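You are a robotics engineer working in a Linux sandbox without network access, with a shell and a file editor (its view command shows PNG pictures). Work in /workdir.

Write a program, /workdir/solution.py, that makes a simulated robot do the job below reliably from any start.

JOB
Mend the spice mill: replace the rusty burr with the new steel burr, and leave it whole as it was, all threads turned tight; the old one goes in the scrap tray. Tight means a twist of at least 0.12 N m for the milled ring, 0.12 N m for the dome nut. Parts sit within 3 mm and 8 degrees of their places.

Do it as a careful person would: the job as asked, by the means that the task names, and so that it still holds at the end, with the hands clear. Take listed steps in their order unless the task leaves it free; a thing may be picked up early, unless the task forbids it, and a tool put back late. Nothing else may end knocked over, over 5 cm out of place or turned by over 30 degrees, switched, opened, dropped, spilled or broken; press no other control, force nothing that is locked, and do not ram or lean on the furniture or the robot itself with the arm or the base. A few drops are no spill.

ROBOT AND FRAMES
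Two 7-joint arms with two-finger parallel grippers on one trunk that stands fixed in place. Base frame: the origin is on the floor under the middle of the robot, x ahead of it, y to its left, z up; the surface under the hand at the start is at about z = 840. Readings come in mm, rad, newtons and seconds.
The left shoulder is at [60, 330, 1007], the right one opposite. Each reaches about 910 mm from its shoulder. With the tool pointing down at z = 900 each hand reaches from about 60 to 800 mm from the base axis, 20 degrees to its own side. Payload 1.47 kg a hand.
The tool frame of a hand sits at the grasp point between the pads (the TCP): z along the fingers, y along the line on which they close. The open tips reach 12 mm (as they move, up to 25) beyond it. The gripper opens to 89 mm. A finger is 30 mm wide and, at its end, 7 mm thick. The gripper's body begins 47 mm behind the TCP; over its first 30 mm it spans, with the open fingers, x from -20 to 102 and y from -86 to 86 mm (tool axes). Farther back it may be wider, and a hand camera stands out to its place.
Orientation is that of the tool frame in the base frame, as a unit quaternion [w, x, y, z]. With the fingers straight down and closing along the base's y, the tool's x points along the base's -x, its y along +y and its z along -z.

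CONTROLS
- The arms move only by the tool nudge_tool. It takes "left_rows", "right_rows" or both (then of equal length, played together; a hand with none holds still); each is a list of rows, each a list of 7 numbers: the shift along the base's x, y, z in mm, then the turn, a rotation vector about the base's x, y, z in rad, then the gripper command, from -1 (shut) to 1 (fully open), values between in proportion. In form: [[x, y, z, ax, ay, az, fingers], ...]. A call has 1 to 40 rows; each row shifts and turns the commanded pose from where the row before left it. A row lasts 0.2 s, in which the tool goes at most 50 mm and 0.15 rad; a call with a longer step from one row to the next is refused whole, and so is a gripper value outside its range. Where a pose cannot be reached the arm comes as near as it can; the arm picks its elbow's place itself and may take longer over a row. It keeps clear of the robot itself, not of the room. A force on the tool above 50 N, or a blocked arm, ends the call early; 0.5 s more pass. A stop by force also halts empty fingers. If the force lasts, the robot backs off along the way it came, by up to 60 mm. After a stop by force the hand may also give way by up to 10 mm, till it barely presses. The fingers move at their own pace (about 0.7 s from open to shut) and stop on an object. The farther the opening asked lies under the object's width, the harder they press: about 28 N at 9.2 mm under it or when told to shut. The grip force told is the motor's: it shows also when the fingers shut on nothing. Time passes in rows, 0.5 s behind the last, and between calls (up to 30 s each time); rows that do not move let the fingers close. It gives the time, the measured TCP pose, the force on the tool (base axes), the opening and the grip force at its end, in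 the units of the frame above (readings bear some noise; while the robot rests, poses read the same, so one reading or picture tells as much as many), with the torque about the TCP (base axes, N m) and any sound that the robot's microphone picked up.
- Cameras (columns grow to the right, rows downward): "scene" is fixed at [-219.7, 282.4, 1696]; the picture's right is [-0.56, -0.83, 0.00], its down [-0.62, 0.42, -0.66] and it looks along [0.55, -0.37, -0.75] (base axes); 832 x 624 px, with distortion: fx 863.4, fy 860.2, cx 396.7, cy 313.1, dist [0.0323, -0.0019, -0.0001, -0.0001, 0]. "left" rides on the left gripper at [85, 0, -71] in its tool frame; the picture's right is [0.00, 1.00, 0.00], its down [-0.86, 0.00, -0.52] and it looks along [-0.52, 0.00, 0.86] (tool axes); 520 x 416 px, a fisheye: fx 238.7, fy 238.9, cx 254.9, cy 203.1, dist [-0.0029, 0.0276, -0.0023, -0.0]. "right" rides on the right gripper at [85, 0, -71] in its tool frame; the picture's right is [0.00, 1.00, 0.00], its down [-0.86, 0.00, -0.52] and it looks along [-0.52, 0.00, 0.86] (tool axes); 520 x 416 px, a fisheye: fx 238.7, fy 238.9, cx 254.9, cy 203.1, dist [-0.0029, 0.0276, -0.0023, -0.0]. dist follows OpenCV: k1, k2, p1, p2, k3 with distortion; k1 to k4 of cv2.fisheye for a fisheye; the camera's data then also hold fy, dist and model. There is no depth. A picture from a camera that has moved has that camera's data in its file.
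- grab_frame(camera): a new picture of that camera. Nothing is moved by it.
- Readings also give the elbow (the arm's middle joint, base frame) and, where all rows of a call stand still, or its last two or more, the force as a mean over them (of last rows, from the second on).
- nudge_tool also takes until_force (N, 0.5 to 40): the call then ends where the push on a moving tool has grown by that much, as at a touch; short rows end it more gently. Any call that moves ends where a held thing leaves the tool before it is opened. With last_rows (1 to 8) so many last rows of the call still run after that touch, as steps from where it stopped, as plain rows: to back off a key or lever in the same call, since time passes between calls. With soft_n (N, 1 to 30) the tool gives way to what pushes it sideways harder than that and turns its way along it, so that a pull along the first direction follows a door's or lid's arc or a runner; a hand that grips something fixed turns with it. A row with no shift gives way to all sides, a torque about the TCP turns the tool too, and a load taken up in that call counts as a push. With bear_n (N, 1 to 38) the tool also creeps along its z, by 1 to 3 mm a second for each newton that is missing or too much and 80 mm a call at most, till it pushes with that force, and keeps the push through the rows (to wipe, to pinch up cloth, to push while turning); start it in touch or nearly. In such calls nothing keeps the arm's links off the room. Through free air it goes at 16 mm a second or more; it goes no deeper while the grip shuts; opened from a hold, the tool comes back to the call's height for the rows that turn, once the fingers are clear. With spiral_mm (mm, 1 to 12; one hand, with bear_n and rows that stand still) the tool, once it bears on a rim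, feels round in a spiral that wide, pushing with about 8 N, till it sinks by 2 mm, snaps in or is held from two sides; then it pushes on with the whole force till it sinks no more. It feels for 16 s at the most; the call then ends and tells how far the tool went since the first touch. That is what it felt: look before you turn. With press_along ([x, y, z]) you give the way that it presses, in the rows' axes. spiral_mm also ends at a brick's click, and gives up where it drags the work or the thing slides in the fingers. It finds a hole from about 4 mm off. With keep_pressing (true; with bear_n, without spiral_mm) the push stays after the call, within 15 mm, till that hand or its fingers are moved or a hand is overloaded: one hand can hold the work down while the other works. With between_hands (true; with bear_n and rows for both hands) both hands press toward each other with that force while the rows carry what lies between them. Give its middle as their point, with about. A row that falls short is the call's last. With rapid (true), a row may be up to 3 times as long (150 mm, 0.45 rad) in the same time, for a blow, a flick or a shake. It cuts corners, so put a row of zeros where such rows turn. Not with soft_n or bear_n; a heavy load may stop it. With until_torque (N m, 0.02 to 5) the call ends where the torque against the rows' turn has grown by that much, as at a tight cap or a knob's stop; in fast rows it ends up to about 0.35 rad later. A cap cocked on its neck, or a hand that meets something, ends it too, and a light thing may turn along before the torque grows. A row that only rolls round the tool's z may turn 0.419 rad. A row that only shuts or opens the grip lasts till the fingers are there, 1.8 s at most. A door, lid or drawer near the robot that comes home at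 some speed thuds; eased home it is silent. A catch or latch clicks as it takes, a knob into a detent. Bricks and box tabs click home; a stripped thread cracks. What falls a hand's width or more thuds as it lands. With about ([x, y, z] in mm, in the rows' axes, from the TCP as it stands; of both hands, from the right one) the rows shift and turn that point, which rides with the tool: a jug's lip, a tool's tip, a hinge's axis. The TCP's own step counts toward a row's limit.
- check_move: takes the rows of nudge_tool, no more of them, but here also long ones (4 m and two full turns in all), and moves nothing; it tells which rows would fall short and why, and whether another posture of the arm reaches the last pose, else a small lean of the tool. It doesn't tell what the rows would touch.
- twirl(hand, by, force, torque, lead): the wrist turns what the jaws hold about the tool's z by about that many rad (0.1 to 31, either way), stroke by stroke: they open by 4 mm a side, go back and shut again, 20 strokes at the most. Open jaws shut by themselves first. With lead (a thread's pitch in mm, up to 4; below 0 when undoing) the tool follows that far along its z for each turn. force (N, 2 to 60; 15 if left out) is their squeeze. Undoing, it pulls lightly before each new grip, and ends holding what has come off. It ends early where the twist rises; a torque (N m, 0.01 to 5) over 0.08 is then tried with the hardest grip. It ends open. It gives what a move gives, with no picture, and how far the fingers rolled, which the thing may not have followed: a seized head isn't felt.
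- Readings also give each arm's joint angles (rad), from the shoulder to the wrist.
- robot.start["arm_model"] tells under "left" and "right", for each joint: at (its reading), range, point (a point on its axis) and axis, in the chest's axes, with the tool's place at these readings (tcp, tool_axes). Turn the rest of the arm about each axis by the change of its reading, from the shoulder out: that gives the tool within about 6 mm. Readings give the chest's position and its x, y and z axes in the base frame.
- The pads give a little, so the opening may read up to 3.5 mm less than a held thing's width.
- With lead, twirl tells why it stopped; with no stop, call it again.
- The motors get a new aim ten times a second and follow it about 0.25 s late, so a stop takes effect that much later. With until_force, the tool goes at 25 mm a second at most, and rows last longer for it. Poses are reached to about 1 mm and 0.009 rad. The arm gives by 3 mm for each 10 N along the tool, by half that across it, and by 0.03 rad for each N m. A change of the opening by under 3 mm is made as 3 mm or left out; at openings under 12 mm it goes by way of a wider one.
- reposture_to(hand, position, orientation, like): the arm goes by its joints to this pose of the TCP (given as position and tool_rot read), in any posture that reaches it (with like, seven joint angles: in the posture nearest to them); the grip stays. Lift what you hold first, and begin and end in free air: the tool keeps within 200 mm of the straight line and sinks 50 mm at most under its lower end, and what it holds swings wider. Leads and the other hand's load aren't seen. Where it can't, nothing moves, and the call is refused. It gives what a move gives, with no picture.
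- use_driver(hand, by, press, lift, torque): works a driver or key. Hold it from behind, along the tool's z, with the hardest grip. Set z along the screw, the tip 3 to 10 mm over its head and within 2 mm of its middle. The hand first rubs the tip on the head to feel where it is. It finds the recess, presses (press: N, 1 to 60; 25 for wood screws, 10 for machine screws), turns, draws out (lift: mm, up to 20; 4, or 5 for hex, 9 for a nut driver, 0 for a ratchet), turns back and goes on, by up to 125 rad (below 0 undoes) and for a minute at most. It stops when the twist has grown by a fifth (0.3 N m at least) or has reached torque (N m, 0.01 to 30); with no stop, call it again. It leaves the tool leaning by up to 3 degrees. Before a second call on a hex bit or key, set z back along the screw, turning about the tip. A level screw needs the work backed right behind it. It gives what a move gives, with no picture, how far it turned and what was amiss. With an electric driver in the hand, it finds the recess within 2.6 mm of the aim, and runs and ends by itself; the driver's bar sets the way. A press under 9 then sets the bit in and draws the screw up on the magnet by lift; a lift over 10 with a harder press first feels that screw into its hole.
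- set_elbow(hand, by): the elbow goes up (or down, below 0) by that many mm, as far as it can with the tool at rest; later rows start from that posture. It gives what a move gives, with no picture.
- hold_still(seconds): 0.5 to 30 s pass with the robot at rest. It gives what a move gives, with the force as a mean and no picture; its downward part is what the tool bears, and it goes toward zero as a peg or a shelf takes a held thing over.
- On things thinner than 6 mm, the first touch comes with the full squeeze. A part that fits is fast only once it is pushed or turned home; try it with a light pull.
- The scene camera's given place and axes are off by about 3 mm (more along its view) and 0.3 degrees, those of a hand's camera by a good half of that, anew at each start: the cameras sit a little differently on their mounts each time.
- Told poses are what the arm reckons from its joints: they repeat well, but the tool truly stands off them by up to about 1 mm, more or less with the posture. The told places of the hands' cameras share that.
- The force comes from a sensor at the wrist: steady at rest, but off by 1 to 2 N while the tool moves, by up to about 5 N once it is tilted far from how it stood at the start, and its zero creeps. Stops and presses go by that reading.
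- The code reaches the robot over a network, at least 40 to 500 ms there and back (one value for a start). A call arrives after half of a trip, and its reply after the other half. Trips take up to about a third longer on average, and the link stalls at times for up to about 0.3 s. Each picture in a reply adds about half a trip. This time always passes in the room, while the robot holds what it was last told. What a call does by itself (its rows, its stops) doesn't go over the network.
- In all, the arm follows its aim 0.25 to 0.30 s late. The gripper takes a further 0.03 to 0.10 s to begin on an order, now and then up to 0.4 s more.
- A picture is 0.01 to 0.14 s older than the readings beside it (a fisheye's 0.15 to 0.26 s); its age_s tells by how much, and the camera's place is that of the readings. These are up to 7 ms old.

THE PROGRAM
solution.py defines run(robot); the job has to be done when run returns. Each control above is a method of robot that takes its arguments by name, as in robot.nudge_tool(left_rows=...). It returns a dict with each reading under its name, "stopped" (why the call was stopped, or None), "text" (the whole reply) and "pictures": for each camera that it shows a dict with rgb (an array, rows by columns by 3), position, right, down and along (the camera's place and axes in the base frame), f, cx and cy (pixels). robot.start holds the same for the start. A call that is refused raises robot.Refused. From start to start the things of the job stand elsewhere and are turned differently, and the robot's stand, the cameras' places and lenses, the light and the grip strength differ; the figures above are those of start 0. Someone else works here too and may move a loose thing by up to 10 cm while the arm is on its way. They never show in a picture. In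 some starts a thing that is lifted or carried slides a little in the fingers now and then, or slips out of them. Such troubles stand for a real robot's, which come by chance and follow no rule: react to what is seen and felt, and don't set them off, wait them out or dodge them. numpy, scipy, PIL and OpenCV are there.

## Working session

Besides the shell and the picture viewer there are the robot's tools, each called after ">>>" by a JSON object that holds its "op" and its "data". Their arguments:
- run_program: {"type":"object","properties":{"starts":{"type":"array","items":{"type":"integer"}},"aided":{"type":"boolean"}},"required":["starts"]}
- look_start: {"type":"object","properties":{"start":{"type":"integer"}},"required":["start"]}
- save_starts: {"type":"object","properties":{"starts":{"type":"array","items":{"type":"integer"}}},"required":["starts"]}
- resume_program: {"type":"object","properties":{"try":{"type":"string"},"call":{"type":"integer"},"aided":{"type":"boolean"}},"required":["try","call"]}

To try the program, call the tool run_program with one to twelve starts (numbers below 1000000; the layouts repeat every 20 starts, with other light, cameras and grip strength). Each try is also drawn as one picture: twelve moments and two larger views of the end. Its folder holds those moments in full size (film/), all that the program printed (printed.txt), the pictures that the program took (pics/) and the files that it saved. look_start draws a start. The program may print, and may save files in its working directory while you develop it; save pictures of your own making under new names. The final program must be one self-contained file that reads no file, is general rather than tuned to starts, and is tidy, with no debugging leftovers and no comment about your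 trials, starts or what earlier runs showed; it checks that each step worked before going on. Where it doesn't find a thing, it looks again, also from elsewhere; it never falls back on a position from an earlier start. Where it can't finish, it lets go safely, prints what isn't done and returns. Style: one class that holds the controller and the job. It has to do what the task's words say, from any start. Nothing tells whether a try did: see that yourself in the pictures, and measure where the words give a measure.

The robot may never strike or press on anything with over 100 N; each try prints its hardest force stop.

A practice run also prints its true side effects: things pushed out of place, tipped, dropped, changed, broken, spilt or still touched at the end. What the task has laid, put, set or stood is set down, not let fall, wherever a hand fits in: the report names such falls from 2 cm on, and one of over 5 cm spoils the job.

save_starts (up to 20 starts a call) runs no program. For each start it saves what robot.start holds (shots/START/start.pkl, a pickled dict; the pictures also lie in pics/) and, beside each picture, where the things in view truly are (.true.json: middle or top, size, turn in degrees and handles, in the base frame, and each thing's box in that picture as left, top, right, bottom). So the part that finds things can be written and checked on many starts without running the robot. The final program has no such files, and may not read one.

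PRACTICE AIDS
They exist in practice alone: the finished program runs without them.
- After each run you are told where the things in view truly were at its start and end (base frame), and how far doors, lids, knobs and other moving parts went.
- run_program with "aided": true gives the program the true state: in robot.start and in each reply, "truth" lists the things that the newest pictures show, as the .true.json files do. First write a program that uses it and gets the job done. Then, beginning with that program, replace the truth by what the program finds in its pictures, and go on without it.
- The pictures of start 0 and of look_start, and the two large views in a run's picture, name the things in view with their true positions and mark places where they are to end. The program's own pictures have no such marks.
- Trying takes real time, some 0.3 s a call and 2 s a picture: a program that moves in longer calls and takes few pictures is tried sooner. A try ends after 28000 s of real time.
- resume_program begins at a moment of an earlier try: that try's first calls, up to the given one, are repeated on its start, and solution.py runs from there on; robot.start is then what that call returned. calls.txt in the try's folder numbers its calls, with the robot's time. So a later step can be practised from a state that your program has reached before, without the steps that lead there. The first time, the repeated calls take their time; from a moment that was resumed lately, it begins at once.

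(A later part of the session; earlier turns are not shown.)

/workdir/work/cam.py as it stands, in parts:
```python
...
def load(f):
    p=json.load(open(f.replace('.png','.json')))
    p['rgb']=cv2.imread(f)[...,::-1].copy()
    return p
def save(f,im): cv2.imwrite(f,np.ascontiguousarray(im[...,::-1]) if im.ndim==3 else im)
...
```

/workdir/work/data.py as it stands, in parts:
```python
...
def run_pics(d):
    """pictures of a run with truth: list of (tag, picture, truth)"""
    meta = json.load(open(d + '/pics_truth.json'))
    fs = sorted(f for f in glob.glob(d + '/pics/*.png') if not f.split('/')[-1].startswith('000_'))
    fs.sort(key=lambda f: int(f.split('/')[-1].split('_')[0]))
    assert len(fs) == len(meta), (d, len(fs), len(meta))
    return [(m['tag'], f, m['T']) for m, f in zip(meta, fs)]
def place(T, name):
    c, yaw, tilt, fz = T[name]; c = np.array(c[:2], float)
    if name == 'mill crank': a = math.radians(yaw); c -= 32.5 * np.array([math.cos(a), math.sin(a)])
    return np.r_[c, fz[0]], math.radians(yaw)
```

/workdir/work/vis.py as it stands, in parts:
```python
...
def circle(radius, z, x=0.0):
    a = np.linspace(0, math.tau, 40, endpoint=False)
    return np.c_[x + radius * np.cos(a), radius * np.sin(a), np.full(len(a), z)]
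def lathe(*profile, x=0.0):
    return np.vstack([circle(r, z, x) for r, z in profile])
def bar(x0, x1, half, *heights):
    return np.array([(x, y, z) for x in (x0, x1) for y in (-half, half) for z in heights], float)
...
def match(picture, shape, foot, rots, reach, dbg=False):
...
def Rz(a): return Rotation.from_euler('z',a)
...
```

```bash
cd /workdir/work; cat v1/dev.py; echo ------; cat vis.py; echo ------; cat t1.py; echo -----; cat data.py; echo ----; cat cam.py; cat mont.py
```

```text
import json, traceback, re
LIMIT = 1150
class Spy:
    def __init__(s, robot):
        s.r = robot; s.start = robot.start; s.Refused = robot.Refused; s.T = {}; s.n = 0; s.f = open('log.txt', 'w'); s.pics = []; s.clock = 0
        s.truth(robot.start); s.tag = ''; s.gf = [0]
    def truth(s, rep):
        for t in rep.get('truth', []) or []:
            if 'centre' not in t or t['name'] == 'walnut': continue
            o = s.T.get(t['name'])
            s.T[t['name']] = t
    def log(s, *a):
        print(*a, file=s.f); s.f.flush()
    def __getattr__(s, name):
        def f(**kw):
            if s.clock > LIMIT or s.n > 1200: raise SystemError('clock limit')
            rep = getattr(s.r, name)(**kw); s.n += 1; s.truth(rep); s.clock = rep.get('clock', s.clock)
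            import sys
            fr = sys._getframe(1); names = []
            while fr and len(names) < 3:
                if fr.f_code.co_name not in ('play', 'move', 'glide', '<lambda>', 'picture'): names.append(fr.f_code.co_name)
                fr = fr.f_back
            if name == 'grab_frame':
                s.pics.append(dict(n=s.n, cam=kw['camera'], tag=s.tag, T={k: [v['centre'], v['yaw'], v['tilt'], v['foot_top_z']] for k, v in s.T.items() if 'yaw' in v and 'tilt' in v}))
                json.dump(s.pics, open('pics_truth.json', 'w'))
                s.log(s.n, s.clock, 'PIC', kw['camera'], s.tag)
            elif 'left_position' in rep:
                extra = [l for l in rep['text'].split('\n') if not re.match(r'(left|right)[_ ](position|tool_rot|force|mean|torque|width|grasp|joint|elbow)|clock|chest', l)]
                ex = ' | '.join(extra).replace('the force on the tool changed by as much as was asked', 'FORCE').replace("; the commanded pose now lies on the row's line, as far along as the tool got", '').replace('; the commanded pose is now the measured one', '').replace(' (left hand)', '')
                q = rep['left_joint angles']; s.gf.append(rep['left_grasp_force'])
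                s.log(s.n, s.clock, '<'.join(names[:2]), 'p', *rep['left_position'], 'F', *np.round(rep.get('left_mean force', rep['left_force']), 1), 'tz', rep['left_torque'][2], 'w', rep['left_width'], 'q', round(q[0], 2), round(q[6], 2), ex[:260])
            return rep
        return f

SHORT = {'dome nut': 'nut', 'mill crank': 'crank', 'milled ring': 'ring', 'mill hopper': 'hop', 'brass spacer': 'spacer', 'rusty burr': 'old', 'new steel burr': 'new', 'spice mill base': 'base', 'scrap tray': 'tray'}
RNG = np.random.default_rng()
class Aided(MillJob):
    def T(s, n): return s.robot.T[n]
    def tstr(s, n):
        t = s.T(n); return '%s %s y%d t%d z%s' % (SHORT[n], [int(v) for v in t['centre'][:2]], t['yaw'], t['tilt'], int(t['foot_top_z'][0]))
    def true_place(s, part):
        t = s.T(part.name); c = np.array(t['centre'][:2], float)
        if part is CRANK: a = math.radians(t['yaw']); c -= 32.6 * np.array([math.cos(a), math.sin(a)])
        z = t['foot_top_z'][0]
        if part in s.on_mill:
            c = s.axis
            if abs(z - TABLE - part.seat) < (8 if part is CRANK else 2): z = TABLE + part.seat
        return np.r_[c, z]
    def note(s, what, part, value):
        s.robot.log('   ##', what, part.name, round(value, 1), s.tstr(part.name), 'foot', s.point(s.foot).round(1), 'axis', s.axis.round(2))
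        if what in ('over', 'above'):
            t = s.T(part.name); c = np.array(t['centre'], float); a = math.radians(t['yaw'])
            if part is CRANK: c -= [32.6 * math.cos(a), 32.6 * math.sin(a), 4 + 6.5]
            d = c - part.height / 2 * UP * (1 if part is not CRANK else 1) - s.point(s.foot)
            if (np.abs(d).max() > 2.2 or t['tilt'] > 2) and (part is not CRANK or what == 'over'): print('SLID', s.robot.n, what, part.name, d.round(1), 'tilt', t['tilt']); s.picture('slid ' + part.name)
        if what == 'spiral': print('SPIRAL', s.robot.n, part.name, round(value, 1))
    def picture(s, tag, cam='left'):
        s.robot.tag = tag; return s.robot.grab_frame(camera=cam)['pictures'][cam]
    def survey(s):
        m = np.array(s.T('spice mill base')['centre'][:2], float)
        s.axis_seen = m + np.random.default_rng(int(m[1] + 500 + s.aim[2])).normal(0, 0.4, 2); s.axis = s.axis_seen.copy()
        p = np.array(s.state['right_position']); d = np.array([330, min(m[1] - 400, -420), 1230]) - p
        n = int(np.linalg.norm(d) / 40) + 1
        s.robot.nudge_tool(right_rows=[[*map(float, d / n), 0, 0, 0, 1]] * n)
        for k, (dx, dy) in enumerate([(0, 330), (0, 130), (0, -60)]):
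            s.glide([m[0] + dx, m[1] + dy + 85, 1170], QUARTER, 0); s.move(rest=1); s.picture('survey%d' % k)
        s.picture('scene', 'scene')
        for yaw in (3, 2, 1):
            s.glide([*m, 1082], yaw * QUARTER, opening=50); s.move(rest=1); s.picture('calib%d' % yaw)
        s.mill = m
    def look_at(s, part):
        for k in range(4):
            place = s.true_place(part)
            s.travel(np.r_[place[:2], max(place[2] + part.height + 65, 1045 if part in s.on_mill else 0)], QUARTER, 0, s.clear_height(), part.width + 30)
            s.move(rest=1); s.picture('look ' + part.name + (' mill' if part in s.on_mill else ' table'))
            if np.abs(s.true_place(part) - place).max() < 1.5: break
            print('MOVED', s.robot.clock, s.tstr(part.name), 'from', place)
        s.robot.log('   ## look', s.tstr(part.name), s.tstr('spice mill base'))
        if s.T(part.name)['tilt'] > 12: raise RuntimeError('toppled ' + s.tstr(part.name))
        return s.true_place(part) + (part not in s.on_mill) * np.r_[RNG.normal(0, 0.6, 2), 0]
    def grip_yaw(s, part, place):
        if part in (NEW_BURR, OLD_BURR) and place[1] < s.axis[1] - 50: return 3 * QUARTER
        if part is NEW_BURR and np.linalg.norm(place[:2] - s.axis) > 50 and place[1] < s.axis[1] + 70: return QUARTER * 1.3
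        return QUARTER
    def parking(s, part):
        best = None
        obs = [(np.array(s.T('scrap tray')['centre'][:2]), 64), (np.array(s.T('new steel burr')['centre'][:2]), 30), (s.axis + [260, 150], 80), (s.axis + [230, 460], 90)]
        for p, v in s.places.items():
            if p is not part: obs.append((v[:2], p.radius)); obs += [(v[:2] + [0, -61], 12)] * (p is CRANK)
        for x in range(-130, 130, 10):
            for y in range(200, 480, 10):
                c = s.axis + [x, y]
                pts = [c] + [c + [0, -61]] * (part is CRANK)
                if c[0] > 520 or min(np.linalg.norm(q - o) - r - part.radius for o, r in obs for q in pts) < 50: continue
                cost = math.hypot(x, y)
                if best is None or cost < best[0]: best = (cost, c)
        return np.r_[best[1], TABLE]
    def tray_floor(s):
        return np.r_[s.T('scrap tray')['centre'][:2], TABLE + 4]
    def after_slip(s, part):
        print('  at', s.robot.clock, 'call', s.robot.n, 'z', s.aim[2].round(), s.tstr(part.name))
        s.move(rest=6); s.glide(s.aim + 40 * UP); s.picture('slipped ' + part.name)
        print('  then', s.tstr(part.name))
        on = np.linalg.norm(np.array(s.T(part.name)['centre'][:2]) - s.axis) < (40 if part is CRANK else 6)
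        if on and part not in s.on_mill: s.on_mill.append(part)
        if not on and part in s.on_mill: s.on_mill.remove(part)
    def carry(s, part, put):
        t0 = s.robot.clock; n0 = s.robot.n
        super().carry(part, put)
        s.move(rest=1); s.picture('after ' + part.name + (' mill' if part in s.on_mill else ' table'))
        s.robot.log('   ## DONE', n0, s.robot.n, s.tstr(part.name), round(s.robot.clock - t0), 's', 'axis', s.axis.round(2), s.tstr('spice mill base'), s.tstr('mill crank'), getattr(s, 'turned', 0) / math.tau)

def run(robot):
    spy = Spy(robot); job = Aided(spy)
    try:
        job.run(); print('END', spy.clock, job.tstr('mill crank'), 'gf', max(spy.gf))
    except Exception as e:
        print('FAILED', spy.n, spy.clock, repr(e)); spy.log(traceback.format_exc())
------
import math, cv2, numpy as np
from scipy.spatial.transform import Rotation
TABLE=840.; UP=np.array([0,0,1.])
def circle(radius, z, x=0.0):
    a = np.linspace(0, math.tau, 40, endpoint=False)
    return np.c_[x + radius * np.cos(a), radius * np.sin(a), np.full(len(a), z)]
def lathe(*profile, x=0.0):
    return np.vstack([circle(r, z, x) for r, z in profile])
def bar(x0, x1, half, *heights):
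    return np.array([(x, y, z) for x in (x0, x1) for y in (-half, half) for z in heights], float)
# bodies, upper faces, lower faces, reference height
SH = {
 'dome nut': ([lathe((11,0),(11,9)), lathe((10.3,9),(10,13),(8.3,16.5),(4.5,18.7))], [], [circle(11,0),circle(3,0)], 12),
 'milled ring': ([lathe((16,0),(16,10))], [circle(15.7,10), circle(4,10)], [circle(15.7,0), circle(4,0)], 10),
 'brass spacer': ([lathe((8,0),(8,21.5))], [circle(8,21.5), circle(4.4,21.5)], [circle(8,0), circle(4.4,0)], 21.5),
 'new steel burr': ([lathe((17,0),(16.5,5),(12,18)), lathe((9,18),(9,29))], [circle(9,29), circle(4.4,29)], [circle(17,0), circle(4.4,0)], 29),
 'mill crank': ([lathe((9,0),(9,12)), bar(0,66,6,0,4), lathe((5,4),(5,12),(10.5,24),(10.5,29),(7,33),x=61)], [circle(9,12), circle(3.3,12)], [], 12),
 'mill hopper': ([lathe((44,0),(44,4)), lathe((26,20),(40,62),(40,66))], [circle(40,66), circle(37.5,66), bar(-41,41,6,66), circle(10,66), circle(4.4,66)], [circle(44,0), circle(20,0)], 66),
 'plate': ([lathe((46,65),(46,70))], [circle(23,71), circle(19,71)], [], 70),
}
SH['rusty burr']=SH['new steel burr']
def project(picture, points):
    offset = points - np.asarray(picture["position"])
    x, y, z = (offset @ np.asarray(picture[k]) for k in ("right", "down", "along"))
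    aside = np.maximum(np.hypot(x, y), 1e-9)
    angle = np.arctan2(aside, z)
    bent = angle * np.polyval([*picture["dist"][3::-1], 1], angle ** 2) / aside
    return (picture["cx"] + picture["f"] * x * bent).astype(np.float32), (picture["cy"] + picture["fy"] * y * bent).astype(np.float32)
def plan_view(picture, middle, half, scale):
    steps = np.arange(-half, half + 1) / scale
    x, y = np.meshgrid(middle[0] + steps, middle[1] + steps)
    u, v = project(picture, np.dstack([x, y, np.full_like(x, middle[2])]))
    return cv2.remap(picture["rgb"].astype(np.float32), u, v, cv2.INTER_CUBIC, borderMode=cv2.BORDER_REPLICATE)
SOFT=0.03; SIG=1.0; CH=2.0
def edges(image, soft):
    image = cv2.GaussianBlur(image, (0, 0), SIG)
    gx, gy = (np.atleast_3d(cv2.Scharr(image, cv2.CV_32F, *d, scale=1 / 32)) for d in ((1, 0), (0, 1)))
    field = np.dstack([(gx * gx - gy * gy).sum(2), (2 * gx * gy).sum(2)])
    return field / ((gx * gx + gy * gy).sum(2, keepdims=True) + soft ** 2)
def tones(rgb):
    logs = np.log(np.maximum(rgb, 0) + 25)
    mean = logs.mean(2, keepdims=True)
    return mean + CH * (logs - mean)
def sketch(shape, foot, rot, eye, middle, half, scale):
    bodies, upper, lower, _ = shape
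    canvas = np.zeros((2 * half + 1,) * 2, np.uint8)
    facing = rot.apply(UP) @ (eye - foot) / np.linalg.norm(eye - foot)
    faces = upper if facing > 0.25 else lower if facing < -0.25 else []
    for piece, shade in [(b, 100) for b in bodies] + [(f, 200 - 100 * (i % 2)) for i, f in enumerate(faces)]:
        rays = rot.apply(piece) + foot - eye
        flat = eye[:2] + rays[:, :2] * (middle[2] - eye[2]) / rays[:, 2:]
        corners = np.round(((flat - middle[:2]) * scale + half) * 16).astype(np.int32)
        cv2.fillConvexPoly(canvas, cv2.convexHull(corners), shade, cv2.LINE_AA, 4)
    return canvas.astype(np.float32) / 100
def match(picture, shape, foot, rots, reach, dbg=False):
    eye = np.asarray(picture["position"], float)
    middle = foot + shape[3] * UP
    scale = min(3.0, 2 * picture["f"] / np.linalg.norm(eye - middle))
    size = max(np.abs(b[:, :2]).max() for b in shape[0]) + 0.7 * max(b[:, 2].max() - b[:, 2].min() for b in [np.vstack(shape[0])]) + 6
    half, slack = round(size * scale), math.ceil(reach * scale)
    view = plan_view(picture, middle, half + slack, scale)
    seen = edges(tones(view), SOFT)
    best = None
    for rot in rots:
        sk = sketch(shape, foot, rot, eye, middle, half, scale)
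        drawn = edges(sk, 0.15)
        scores = cv2.matchTemplate(seen, drawn, cv2.TM_CCORR) / np.linalg.norm(drawn, axis=2).sum()
        row, col = np.unravel_index(scores[1:-1, 1:-1].argmax(), (2 * slack - 1,) * 2)
        near = scores[row:row + 3, col:col + 3]
        if best is None or near[1, 1] > best[0]:
            fine = [(a - c) / min(2 * (a - 2 * b + c), -1e-6) for a, b, c in (near[1], near[:, 1])]
            best = near[1, 1], foot + np.r_[(np.array([col, row]) + 1 - slack + np.clip(fine, -1, 1)) / scale, 0], rot, sk
    if dbg:
        v=np.clip(view[slack:-slack,slack:-slack],0,255).astype(np.uint8); v=cv2.resize(v,None,fx=2,fy=2,interpolation=cv2.INTER_CUBIC)
        e=cv2.Canny(cv2.resize((best[3]*100).astype(np.uint8),None,fx=2,fy=2,interpolation=cv2.INTER_CUBIC),40,80)>0; v[e]=(0,255,255)
        return v
    return best[:3]
def Rz(a): return Rotation.from_euler('z',a)
def refine(p,shape,foot,yaw=None,reach=7):
    rots=[Rz(0)] if yaw is None else [Rz(yaw+math.radians(d)) for d in range(-6,7,2)]
    s,f,r=match(p,shape,foot,rots,reach)
    if yaw is not None:
        y=r.as_rotvec()[2]; rots=[Rz(y+math.radians(d)) for d in np.arange(-1.5,1.6,.5)]
    return match(p,shape,f,rots,2)
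------
import data,cam,glob,numpy as np,cv2,vis,math,sys,time
from collections import defaultdict
res=defaultdict(list); ims=defaultdict(list)
t0=time.time()
for d in sorted(glob.glob('../runs/017_start*')):
    P=data.run_pics(d); pts=[]
    for tag,f,T in P:
        if tag.startswith('calib'):
            p=cam.load(f); c,_=data.place(T,'dome nut'); s,x,_=vis.refine(p,vis.SH['dome nut'],c)
            r=np.array(p['right'])[:2]; pts.append((x[:2],r,s)); 
            if len(pts)==3: ims['cal'].append(vis.match(p,vis.SH['dome nut'],x,[vis.Rz(0)],1,True))
    A=np.vstack([np.c_[np.eye(2),np.array([r,[-r[1],r[0]]]).T] for x,r,s in pts]); b=np.hstack([x for x,r,s in pts])
    sol=np.linalg.lstsq(A,b,rcond=None)[0]; 
    ax=[l for l in open(d+'/log.txt') if 'DONE' in l]
    felt=np.array(ax[min(2,len(ax)-1)].split('axis [')[1].split(']')[0].split(),float) if ax else c[:2]
    if '-v' in sys.argv: print(d[-7:],'axis-felt',(sol[:2]-felt).round(2),'felt-true',(felt-c[:2]).round(2),'shift',sol[2:].round(2),'res',np.abs(A@sol-b).max().round(2),[round(float(s),2) for _,_,s in pts])
    for tag,f,T in P:
        w=tag.split(' '); name=' '.join(w[1:-1])
        jobs=[]
        if w[0]=='look' and w[-1]=='table': jobs=[(name,name)]
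        if w[0]=='look' and w[-1]=='mill': jobs=[('plate','plate')] if name in('brass spacer','rusty burr') else [('mill hopper','hop@mill')]
        if tag=='calib1': jobs=[('mill crank','crank@mill')]
        for name,key in jobs:
            p=cam.load(f); r=np.array(p['right'])[:2]
            p['position']=np.array(p['position'])-np.r_[sol[2]*r+sol[3]*np.array([-r[1],r[0]]),0]
            c,yaw=data.place(T,name if name!='plate' else 'spice mill base')
            if name!='plate' and T[name][2]>20: continue
            keyed=name in('mill crank','mill hopper')
            s,x,R=vis.refine(p,vis.SH[name],c,yaw if keyed else None)
            res[key].append([s,*(x-c)[:2],math.degrees(R.as_rotvec()[2]-yaw) if keyed else 0])
            ims[key].append(vis.match(p,vis.SH[name],x,[R],1,True))
for k,v in res.items():
    v=np.array(v); print('%-15s n%2d score min %.2f mean %.2f  err mean'%(k,len(v),v[:,0].min(),v[:,0].mean()),v[:,1:].mean(0).round(2),'sd',v[:,1:].std(0).round(2),'max',np.abs(v[:,1:]).max(0).round(2))
print(time.time()-t0)
cam.save('o.png',np.vstack([np.hstack([cv2.resize(v[i],(380,380)) for v in list(ims.values())[j:j+5]]) for j,i in ((0,0),(0,3),(5,0),(5,3))]))
-----
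import glob, json, math, numpy as np, cam
def run_pics(d):
    """pictures of a run with truth: list of (tag, picture, truth)"""
    meta = json.load(open(d + '/pics_truth.json'))
    fs = sorted(f for f in glob.glob(d + '/pics/*.png') if not f.split('/')[-1].startswith('000_'))
    fs.sort(key=lambda f: int(f.split('/')[-1].split('_')[0]))
    assert len(fs) == len(meta), (d, len(fs), len(meta))
    return [(m['tag'], f, m['T']) for m, f in zip(meta, fs)]
def place(T, name):
    c, yaw, tilt, fz = T[name]; c = np.array(c[:2], float)
    if name == 'mill crank': a = math.radians(yaw); c -= 32.5 * np.array([math.cos(a), math.sin(a)])
    return np.r_[c, fz[0]], math.radians(yaw)
----
import numpy as np, cv2, pickle, json
def project(p, P):
    P=np.asarray(P,float); d=P-np.asarray(p['position'])
    x=d@np.asarray(p['right']); y=d@np.asarray(p['down']); z=d@np.asarray(p['along'])
    k=p['dist']
    if p['model']=='fisheye':
        r=np.hypot(x,y); th=np.arctan2(r,z); t2=th*th
        td=th*(1+t2*(k[0]+t2*(k[1]+t2*(k[2]+t2*k[3]))))
        s=td/np.maximum(r,1e-9); u=x*s; v=y*s
    else:
        a=x/z;b=y/z;r2=a*a+b*b; s=1+r2*(k[0]+r2*(k[1]+r2*k[4]))
        u=a*s+2*k[2]*a*b+k[3]*(r2+2*a*a); v=b*s+k[2]*(r2+2*b*b)+2*k[3]*a*b
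    return np.stack([p['cx']+p['f']*u,p['cy']+p['fy']*v],-1)
def ortho(p,x0,x1,y0,y1,z,s=2):
    # picture up = +x, left = +y
    xs=np.arange(x1,x0,-1/s); ys=np.arange(y1,y0,-1/s)
    X,Y=np.meshgrid(xs,ys,indexing='ij')
    uv=project(p,np.stack([X,Y,np.full_like(X,z)],-1)).astype(np.float32)
    return cv2.remap(p['rgb'],uv[...,0],uv[...,1],cv2.INTER_CUBIC)
def load(f):
    p=json.load(open(f.replace('.png','.json')))
    p['rgb']=cv2.imread(f)[...,::-1].copy()
    return p
def save(f,im): cv2.imwrite(f,np.ascontiguousarray(im[...,::-1]) if im.ndim==3 else im)
def plane(p,o,u,v,ur,vr,s=8,grid=10,gamma=0.7):
    # picture right = u, up = v
    us=np.arange(ur[0],ur[1],1/s); vs=np.arange(vr[1],vr[0],-1/s)
    V,U=np.meshgrid(vs,us,indexing='ij')
    P=np.array(o,float)+U[...,None]*np.array(u,float)+V[...,None]*np.array(v,float)
    uv=project(p,P).astype(np.float32)
    im=cv2.remap(p['rgb'],uv[...,0],uv[...,1],cv2.INTER_CUBIC)
    im=(255*(im/255.)**gamma).astype(np.uint8)
    if grid:
        for a in range(int(np.ceil(ur[0]/grid))*grid,int(ur[1]),grid):
            for b in range(int(np.ceil(vr[0]/grid))*grid,int(vr[1]),grid):
                cv2.drawMarker(im,(int((a-ur[0])*s),int((vr[1]-b)*s)),(0,255,255),cv2.MARKER_CROSS,6,1)
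        for b in range(int(np.ceil(vr[0]/grid))*grid,int(vr[1]),grid):
            cv2.putText(im,str(b),(2,int((vr[1]-b)*s)+4),0,0.4,(255,255,0),1)
    return im
import sys,glob,cv2,numpy as np
# mont.py dir cols scale [crop x0,y0,x1,y1] names...
d=sys.argv[1]; cols=int(sys.argv[2]); sc=float(sys.argv[3]); crop=None; names=sys.argv[4:]
if names and ',' in names[0]: crop=[int(v) for v in names[0].split(',')]; names=names[1:]
fs=[f for n in names for f in sorted(glob.glob(f'{d}/{n}*.png'))]
ims=[]
for f in fs:
    im=cv2.imread(f)
    if crop: im=im[crop[1]:crop[3],crop[0]:crop[2]]
    im=cv2.resize(im,None,fx=sc,fy=sc,interpolation=cv2.INTER_CUBIC if sc>1 else cv2.INTER_AREA)
    if ims and im.shape!=ims[0].shape: im=cv2.resize(im,ims[0].shape[1::-1])
    cv2.putText(im,f.split('/')[-1][:-4],(4,16),0,0.55,(0,255,255),2); ims.append(im)
while len(ims)%cols: ims.append(ims[0]*0)
cv2.imwrite('/workdir/work/o.png',np.vstack([np.hstack(ims[i:i+cols]) for i in range(0,len(ims),cols)]))
```

View /workdir/work/o.png

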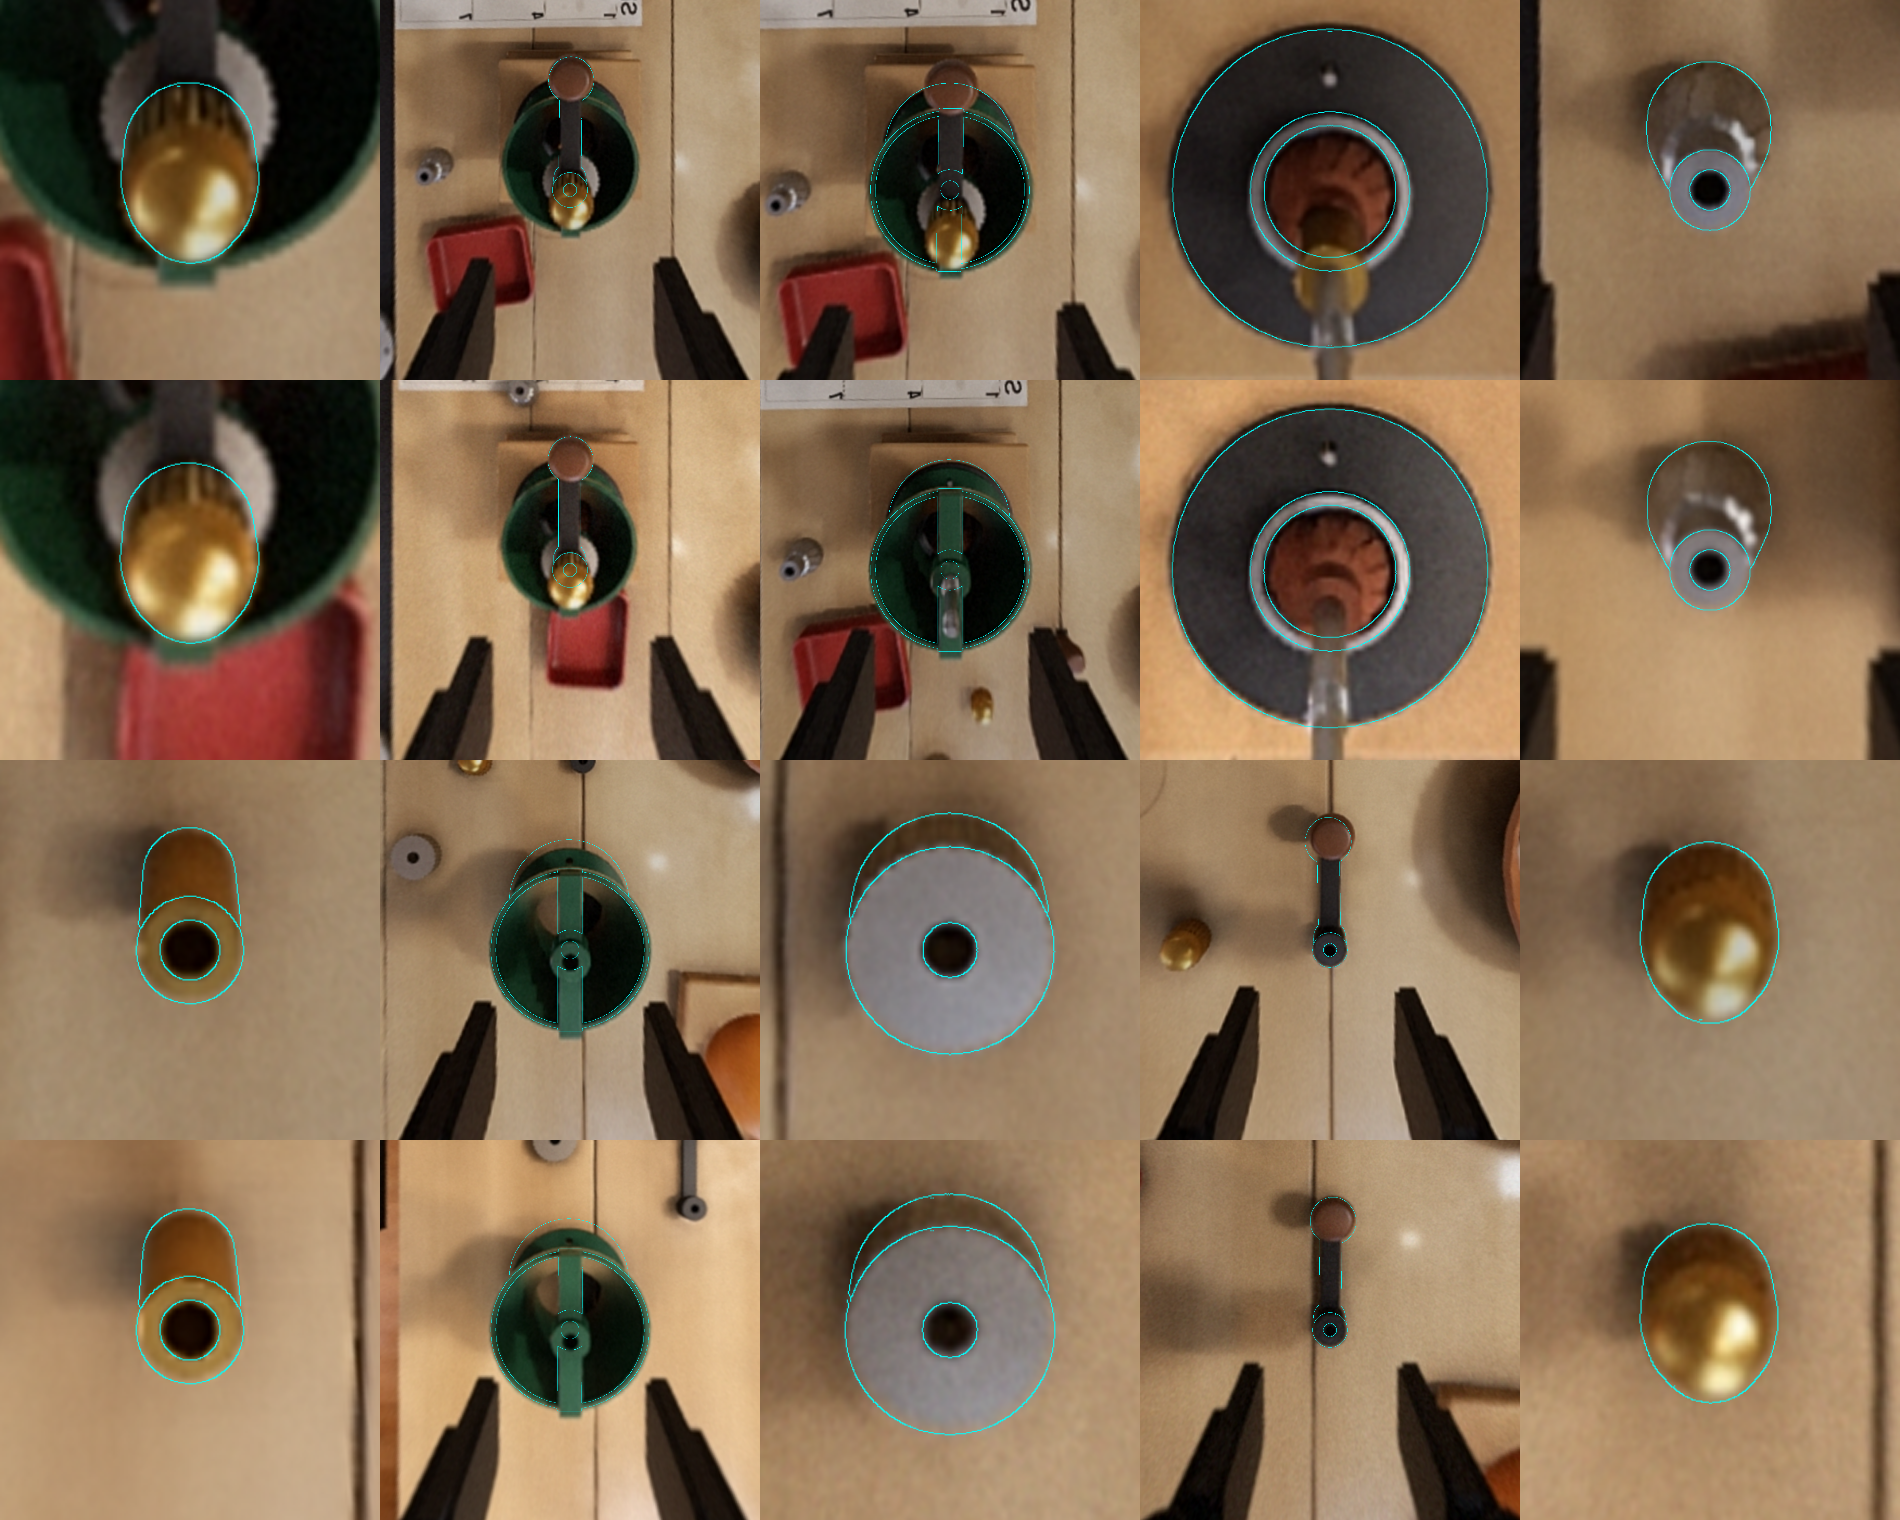

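```bash
cd /workdir/work; ls ../runs/017_start0/pics | grep png | tr '\n' ' '; python -c "
import json
for m in json.load(open('../runs/017_start0/pics_truth.json')): print(m['n'],m['tag'],end='; ')
"; cat ../shots/0/pics/*left.true.json | head -c 3000; nproc
```

```text
000_left.png 000_right.png 000_scene.png 005_left.png 008_left.png 012_left.png 013_scene.png 017_left.png 020_left.png 024_left.png 028_left.png 100_left.png 105_left.png 110_left.png 125_left.png 129_left.png 191_left.png 197_left.png 201_left.png 216_left.png 221_left.png 236_left.png 240_left.png 255_left.png 261_left.png 279_left.png 283_left.png 302_left.png 307_left.png 325_left.png 329_left.png 380_left.png 384_left.png 399_left.png 403_left.png 456_left.png 4 survey0; 7 survey1; 10 survey2; 11 scene; 14 calib3; 17 calib2; 20 calib1; 23 look dome nut mill; 76 slid dome nut; 81 after dome nut table; 85 look mill crank mill; 98 after mill crank table; 102 look milled ring mill; 155 slid milled ring; 160 after milled ring table; 164 look mill hopper mill; 178 after mill hopper table; 182 look brass spacer mill; 196 after brass spacer table; 200 look rusty burr mill; 214 after rusty burr table; 219 look new steel burr table; 236 after new steel burr mill; 240 look brass spacer table; 258 after brass spacer mill; 262 look mill hopper table; 279 after mill hopper mill; 283 look milled ring table; 330 after milled ring mill; 334 look mill crank table; 348 after mill crank mill; 352 look dome nut table; 402 after dome nut mill; {"time_s": 0.0, "things": [{"name": "new steel burr", "centre": [228.0, 27.0, 854.0], "size": [34.0, 34.0, 29.0], "yaw": -30.0, "tilt": 0, "foot_top_z": [840.0, 869.0], "box": [167, 41, 191, 63]}, {"name": "brass spacer", "centre": [370.0, -30.0, 950.0], "size": [16.0, 16.0, 22.0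], "yaw": -90.0, "tilt": 0, "foot_top_z": [939.0, 960.0], "box": [129, 140, 140, 147]}, {"name": "mill hopper", "centre": [370.0, -30.0, 943.0], "size": [88.0, 88.0, 66.0], "yaw": -90.0, "tilt": 0, "foot_top_z": [910.0, 976.0], "box": [101, 111, 170, 179]}, {"name": "mill crank", "centre": [370.0, -63.0, 1002.0], "size": [83.0, 22.0, 33.0], "yaw": -90.0, "tilt": 0, "foot_top_z": [986.0, 1019.0], "box": [71, 149, 128, 174]}, {"name": "milled ring", "centre": [370.0, -30.0, 981.0], "size": [32.0, 32.0, 10.0], "yaw": -90.0, "tilt": 0, "foot_top_z": [976.0, 986.0], "box": [111, 142, 135, 167]}, {"name": "dome nut", "centre": [370.0, -30.0, 1007.0], "size": [22.0, 22.0, 19.0], "yaw": -90.0, "tilt": 0, "foot_top_z": [998.0, 1017.0], "box": [106, 150, 125, 170]}, {"name": "rusty burr", "centre": [370.0, -30.0, 924.0], "size": [34.0, 34.0, 29.0], "yaw": -90.0, "tilt": 0, "foot_top_z": [910.0, 939.0], "box": [132, 131, 150, 147]}, {"name": "scrap", "top": [279.0, 125.0, 844.0], "size": [94.0, 74.0], "yaw": -9.0}, {"name": "spice mill base", "centre": [370.0, -30.0, 923.0], "size": [130.0, 130.0, 167.0], "yaw": -90.0, "tilt": 0, "foot_top_z": [840.0, 1007.0], "box": [103, 93, 195, 174]}, {"name": "spice mill leaflet", "centre": [313.0, -304.0, 840.0], "size": [370.0, 264.0, 1.0], "yaw": -91.0, "tilt": 0, "foot_top_z": [840.0, 841.0], "box": [-17, 34, 131, 181]}, {"name": "scrap tray", "centre": [279.0, 125.0, 851.0], "size": [100.0, 80.0, 22.0], "yaw": -9.0, "tilt": 0, "foot_top_z": [840.0, 862.0], "box": [208, 45, 263, 109]}, {"name": "walnut", "centre": [602.0, 102.0, 857.0], "size": [32.0, 36.0, 30.0], "yaw": -166.0, "tilt": 46, "foot_top_z": [832.0, 883.0], "box": [220, 226, 237, 240]}, {"name": "walnut", "centre": [630.0, 153.0, 857.0], "size": [32.0, 36.0, 30.0], "yaw": 86.0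, "tilt": 44, "foot_top_z": [834.0, 879.0], "box": [245, 235, 259, 249]}, {"name": "nut bowl", "centre": [630.0, 120.0, 859.0], "size": [150.0, 146.0, 38.0], "yaw": 90.0, "tilt": 0, "foot_top_z": [840.0, 878.0], "box": [204, 219, 271, 270]}]}2
```

```bash
cd /workdir/work; cat > t2.py <<'E'
import data,cam,glob,numpy as np,cv2,vis,math,sys,time
from vis import *
from scipy.optimize import minimize
S=[]
for d in sorted(glob.glob('../runs/017_start*')):
    for tag,f,T in data.run_pics(d):
        if tag in('look mill hopper table','after mill hopper table','look mill hopper mill') and T['mill hopper'][2]<3:
            c,yaw=data.place(T,'mill hopper'); S.append((tag,cam.load(f),c,yaw))
print(len(S))
def shape(v):
    R,zr,ri,bl,bh,bz,bossr,fr,fz=v
    return ([lathe((fr,0),(fr,fz)), lathe((26,20),(R,zr))], [circle(R,zr), circle(ri,zr), bar(-bl,bl,bh,bz), circle(4.4,bz)][:3]+[circle(1,0)*0+[0,0,bz], circle(bossr,66), circle(4.4,66)], [], 66)
def sc(v,ret=False):
    out=[]
    for tag,p,c,yaw in S[::2]:
        s,x,_=match(p,shape(v),c,[Rz(yaw)],4); out.append([s,*(x-c)[:2]])
    out=np.array(out)
    return out if ret else out[:,0].mean()
v=np.array([42,59,39.5,44,6,66,10,44,4.])
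best=sc(v); print(best)
for step in (1,0.5):
  for it in range(2):
    for i in range(len(v)):
        for sg in (1,-1):
            while True:
                w=v.copy(); w[i]+=sg*step; s=sc(w)
                if s>best+1e-4: best=s; v=w
                else: break
    o=sc(v,True); print(v,best,o.mean(0),o.std(0))
ims=[]
for tag,p,c,yaw in S[:6]:
    s,x,_=match(p,shape(v),c,[Rz(yaw)],4); im=match(p,shape(v),x,[Rz(yaw)],1,True); h=im.shape[0]; ims.append(cv2.resize(im[h//5:-h//5,h//5:-h//5],(600,600)))
cam.save('o.png',np.vstack([np.hstack(ims[:3]),np.hstack(ims[3:])]))
E
time python t2.py
```

```text
33
0.7269152928801144
[42.  58.  40.5 43.   6.  61.  10.  43.   4. ] 0.7771455540376551 [ 0.77714555  0.91352117 -0.46621444] [0.06859914 1.23670417 1.51939391]
[43.  56.  40.5 43.   6.  60.  10.  43.   4. ] 0.8098276187391842 [0.80982762 0.9059248  0.02148793] [0.07192944 1.21079444 1.43743522]
[43.  56.  40.5 43.5  6.  60.  10.  43.   4. ] 0.810313508791082 [0.81031351 0.90690814 0.0025008 ] [0.07244332 1.21162564 1.44495425]
[43.  56.  40.5 43.5  6.  60.  10.  43.   4. ] 0.810313508791082 [0.81031351 0.90690814 0.0025008 ] [0.07244332 1.21162564 1.44495425]
real	1m42.828s
user	1m27.223s
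sys	0m19.075s
```

View /workdir/work/o.png

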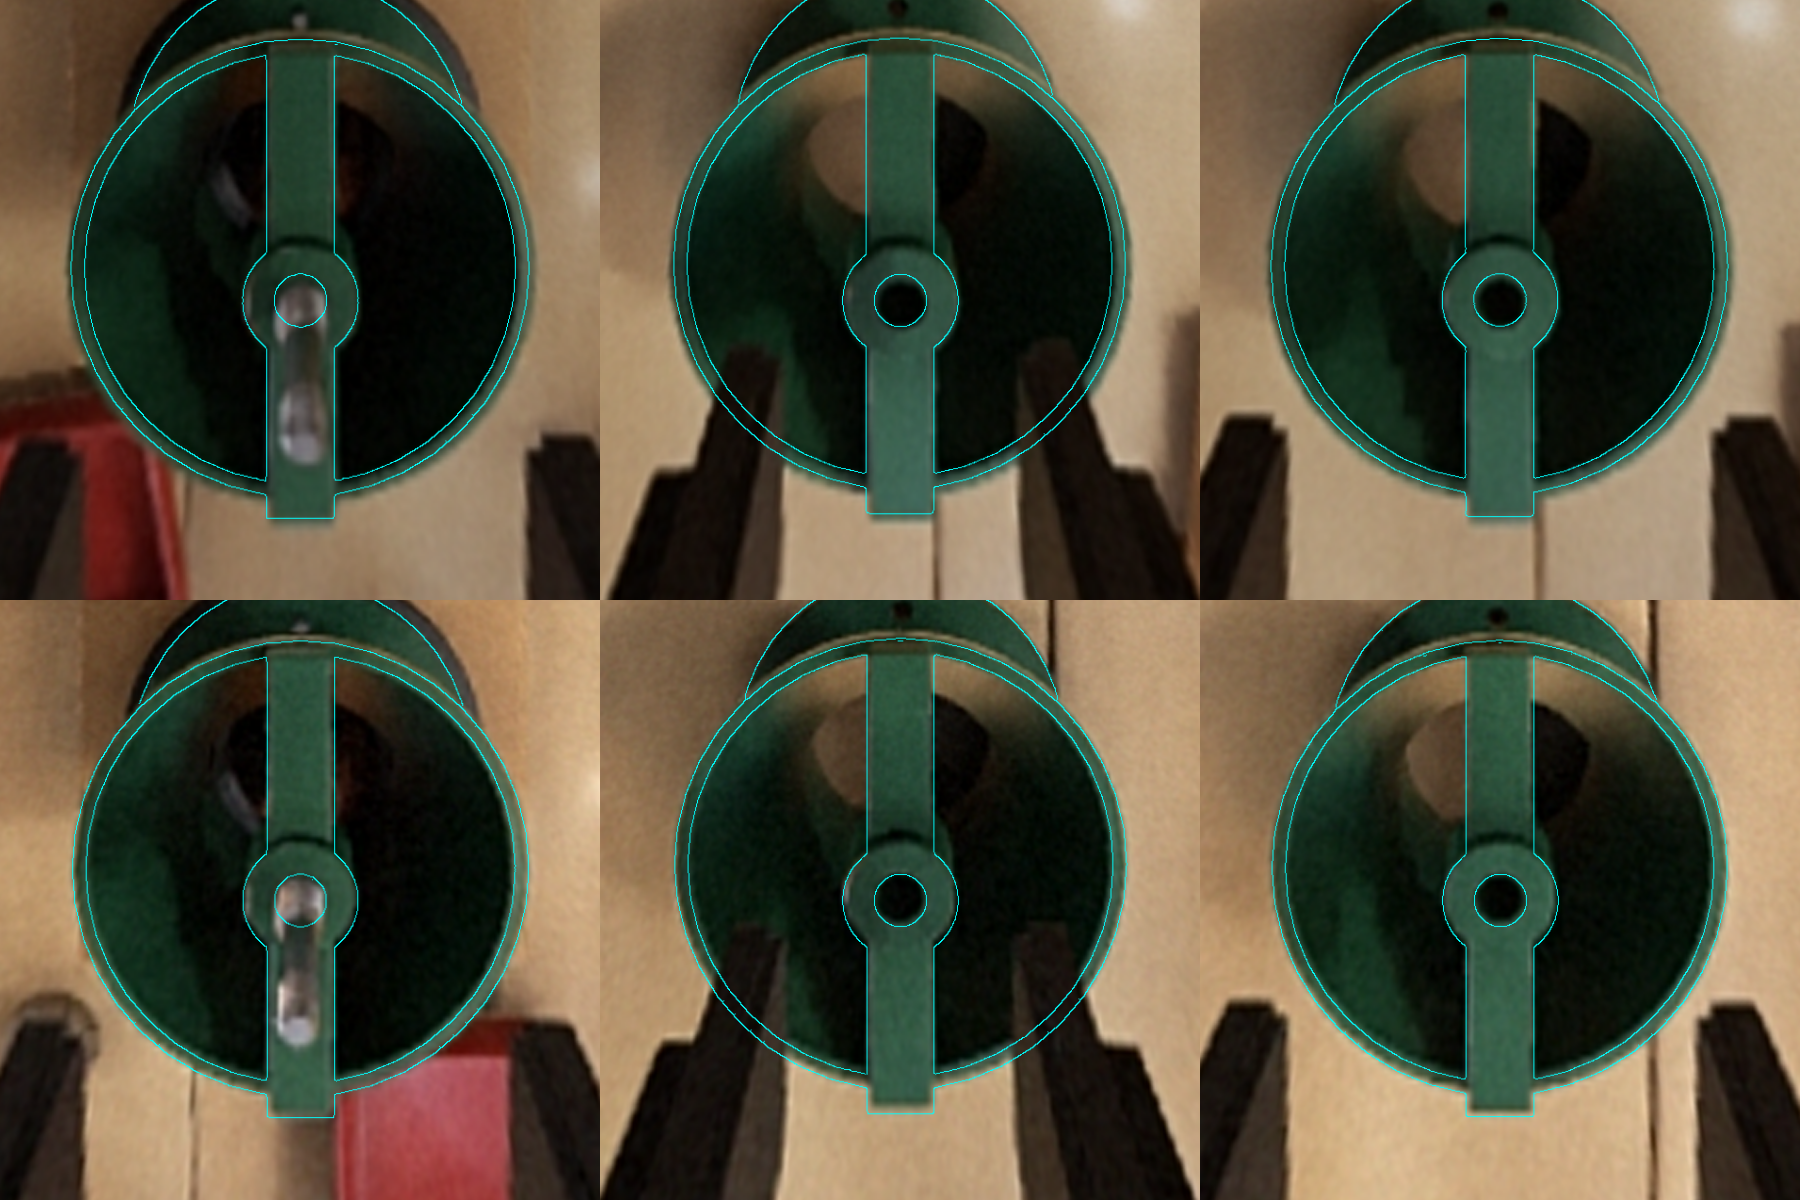

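```bash
cd /workdir/work; python - <<'E'
import data,cam,numpy as np,cv2
rows=[]
for s in (0,16,17,9):
    d=f'../runs/017_start{s}'; P=data.run_pics(d)
    ims=[cam.load(d+'/pics/000_left.png')['rgb']]+[cam.load(f)['rgb'] for t,f,T in P[:3]]
    rows.append(np.hstack(ims))
cam.save('o.png',cv2.resize(np.vstack(rows),None,fx=.92,fy=.92,interpolation=cv2.INTER_AREA))
E
```

```text
(no output)
```

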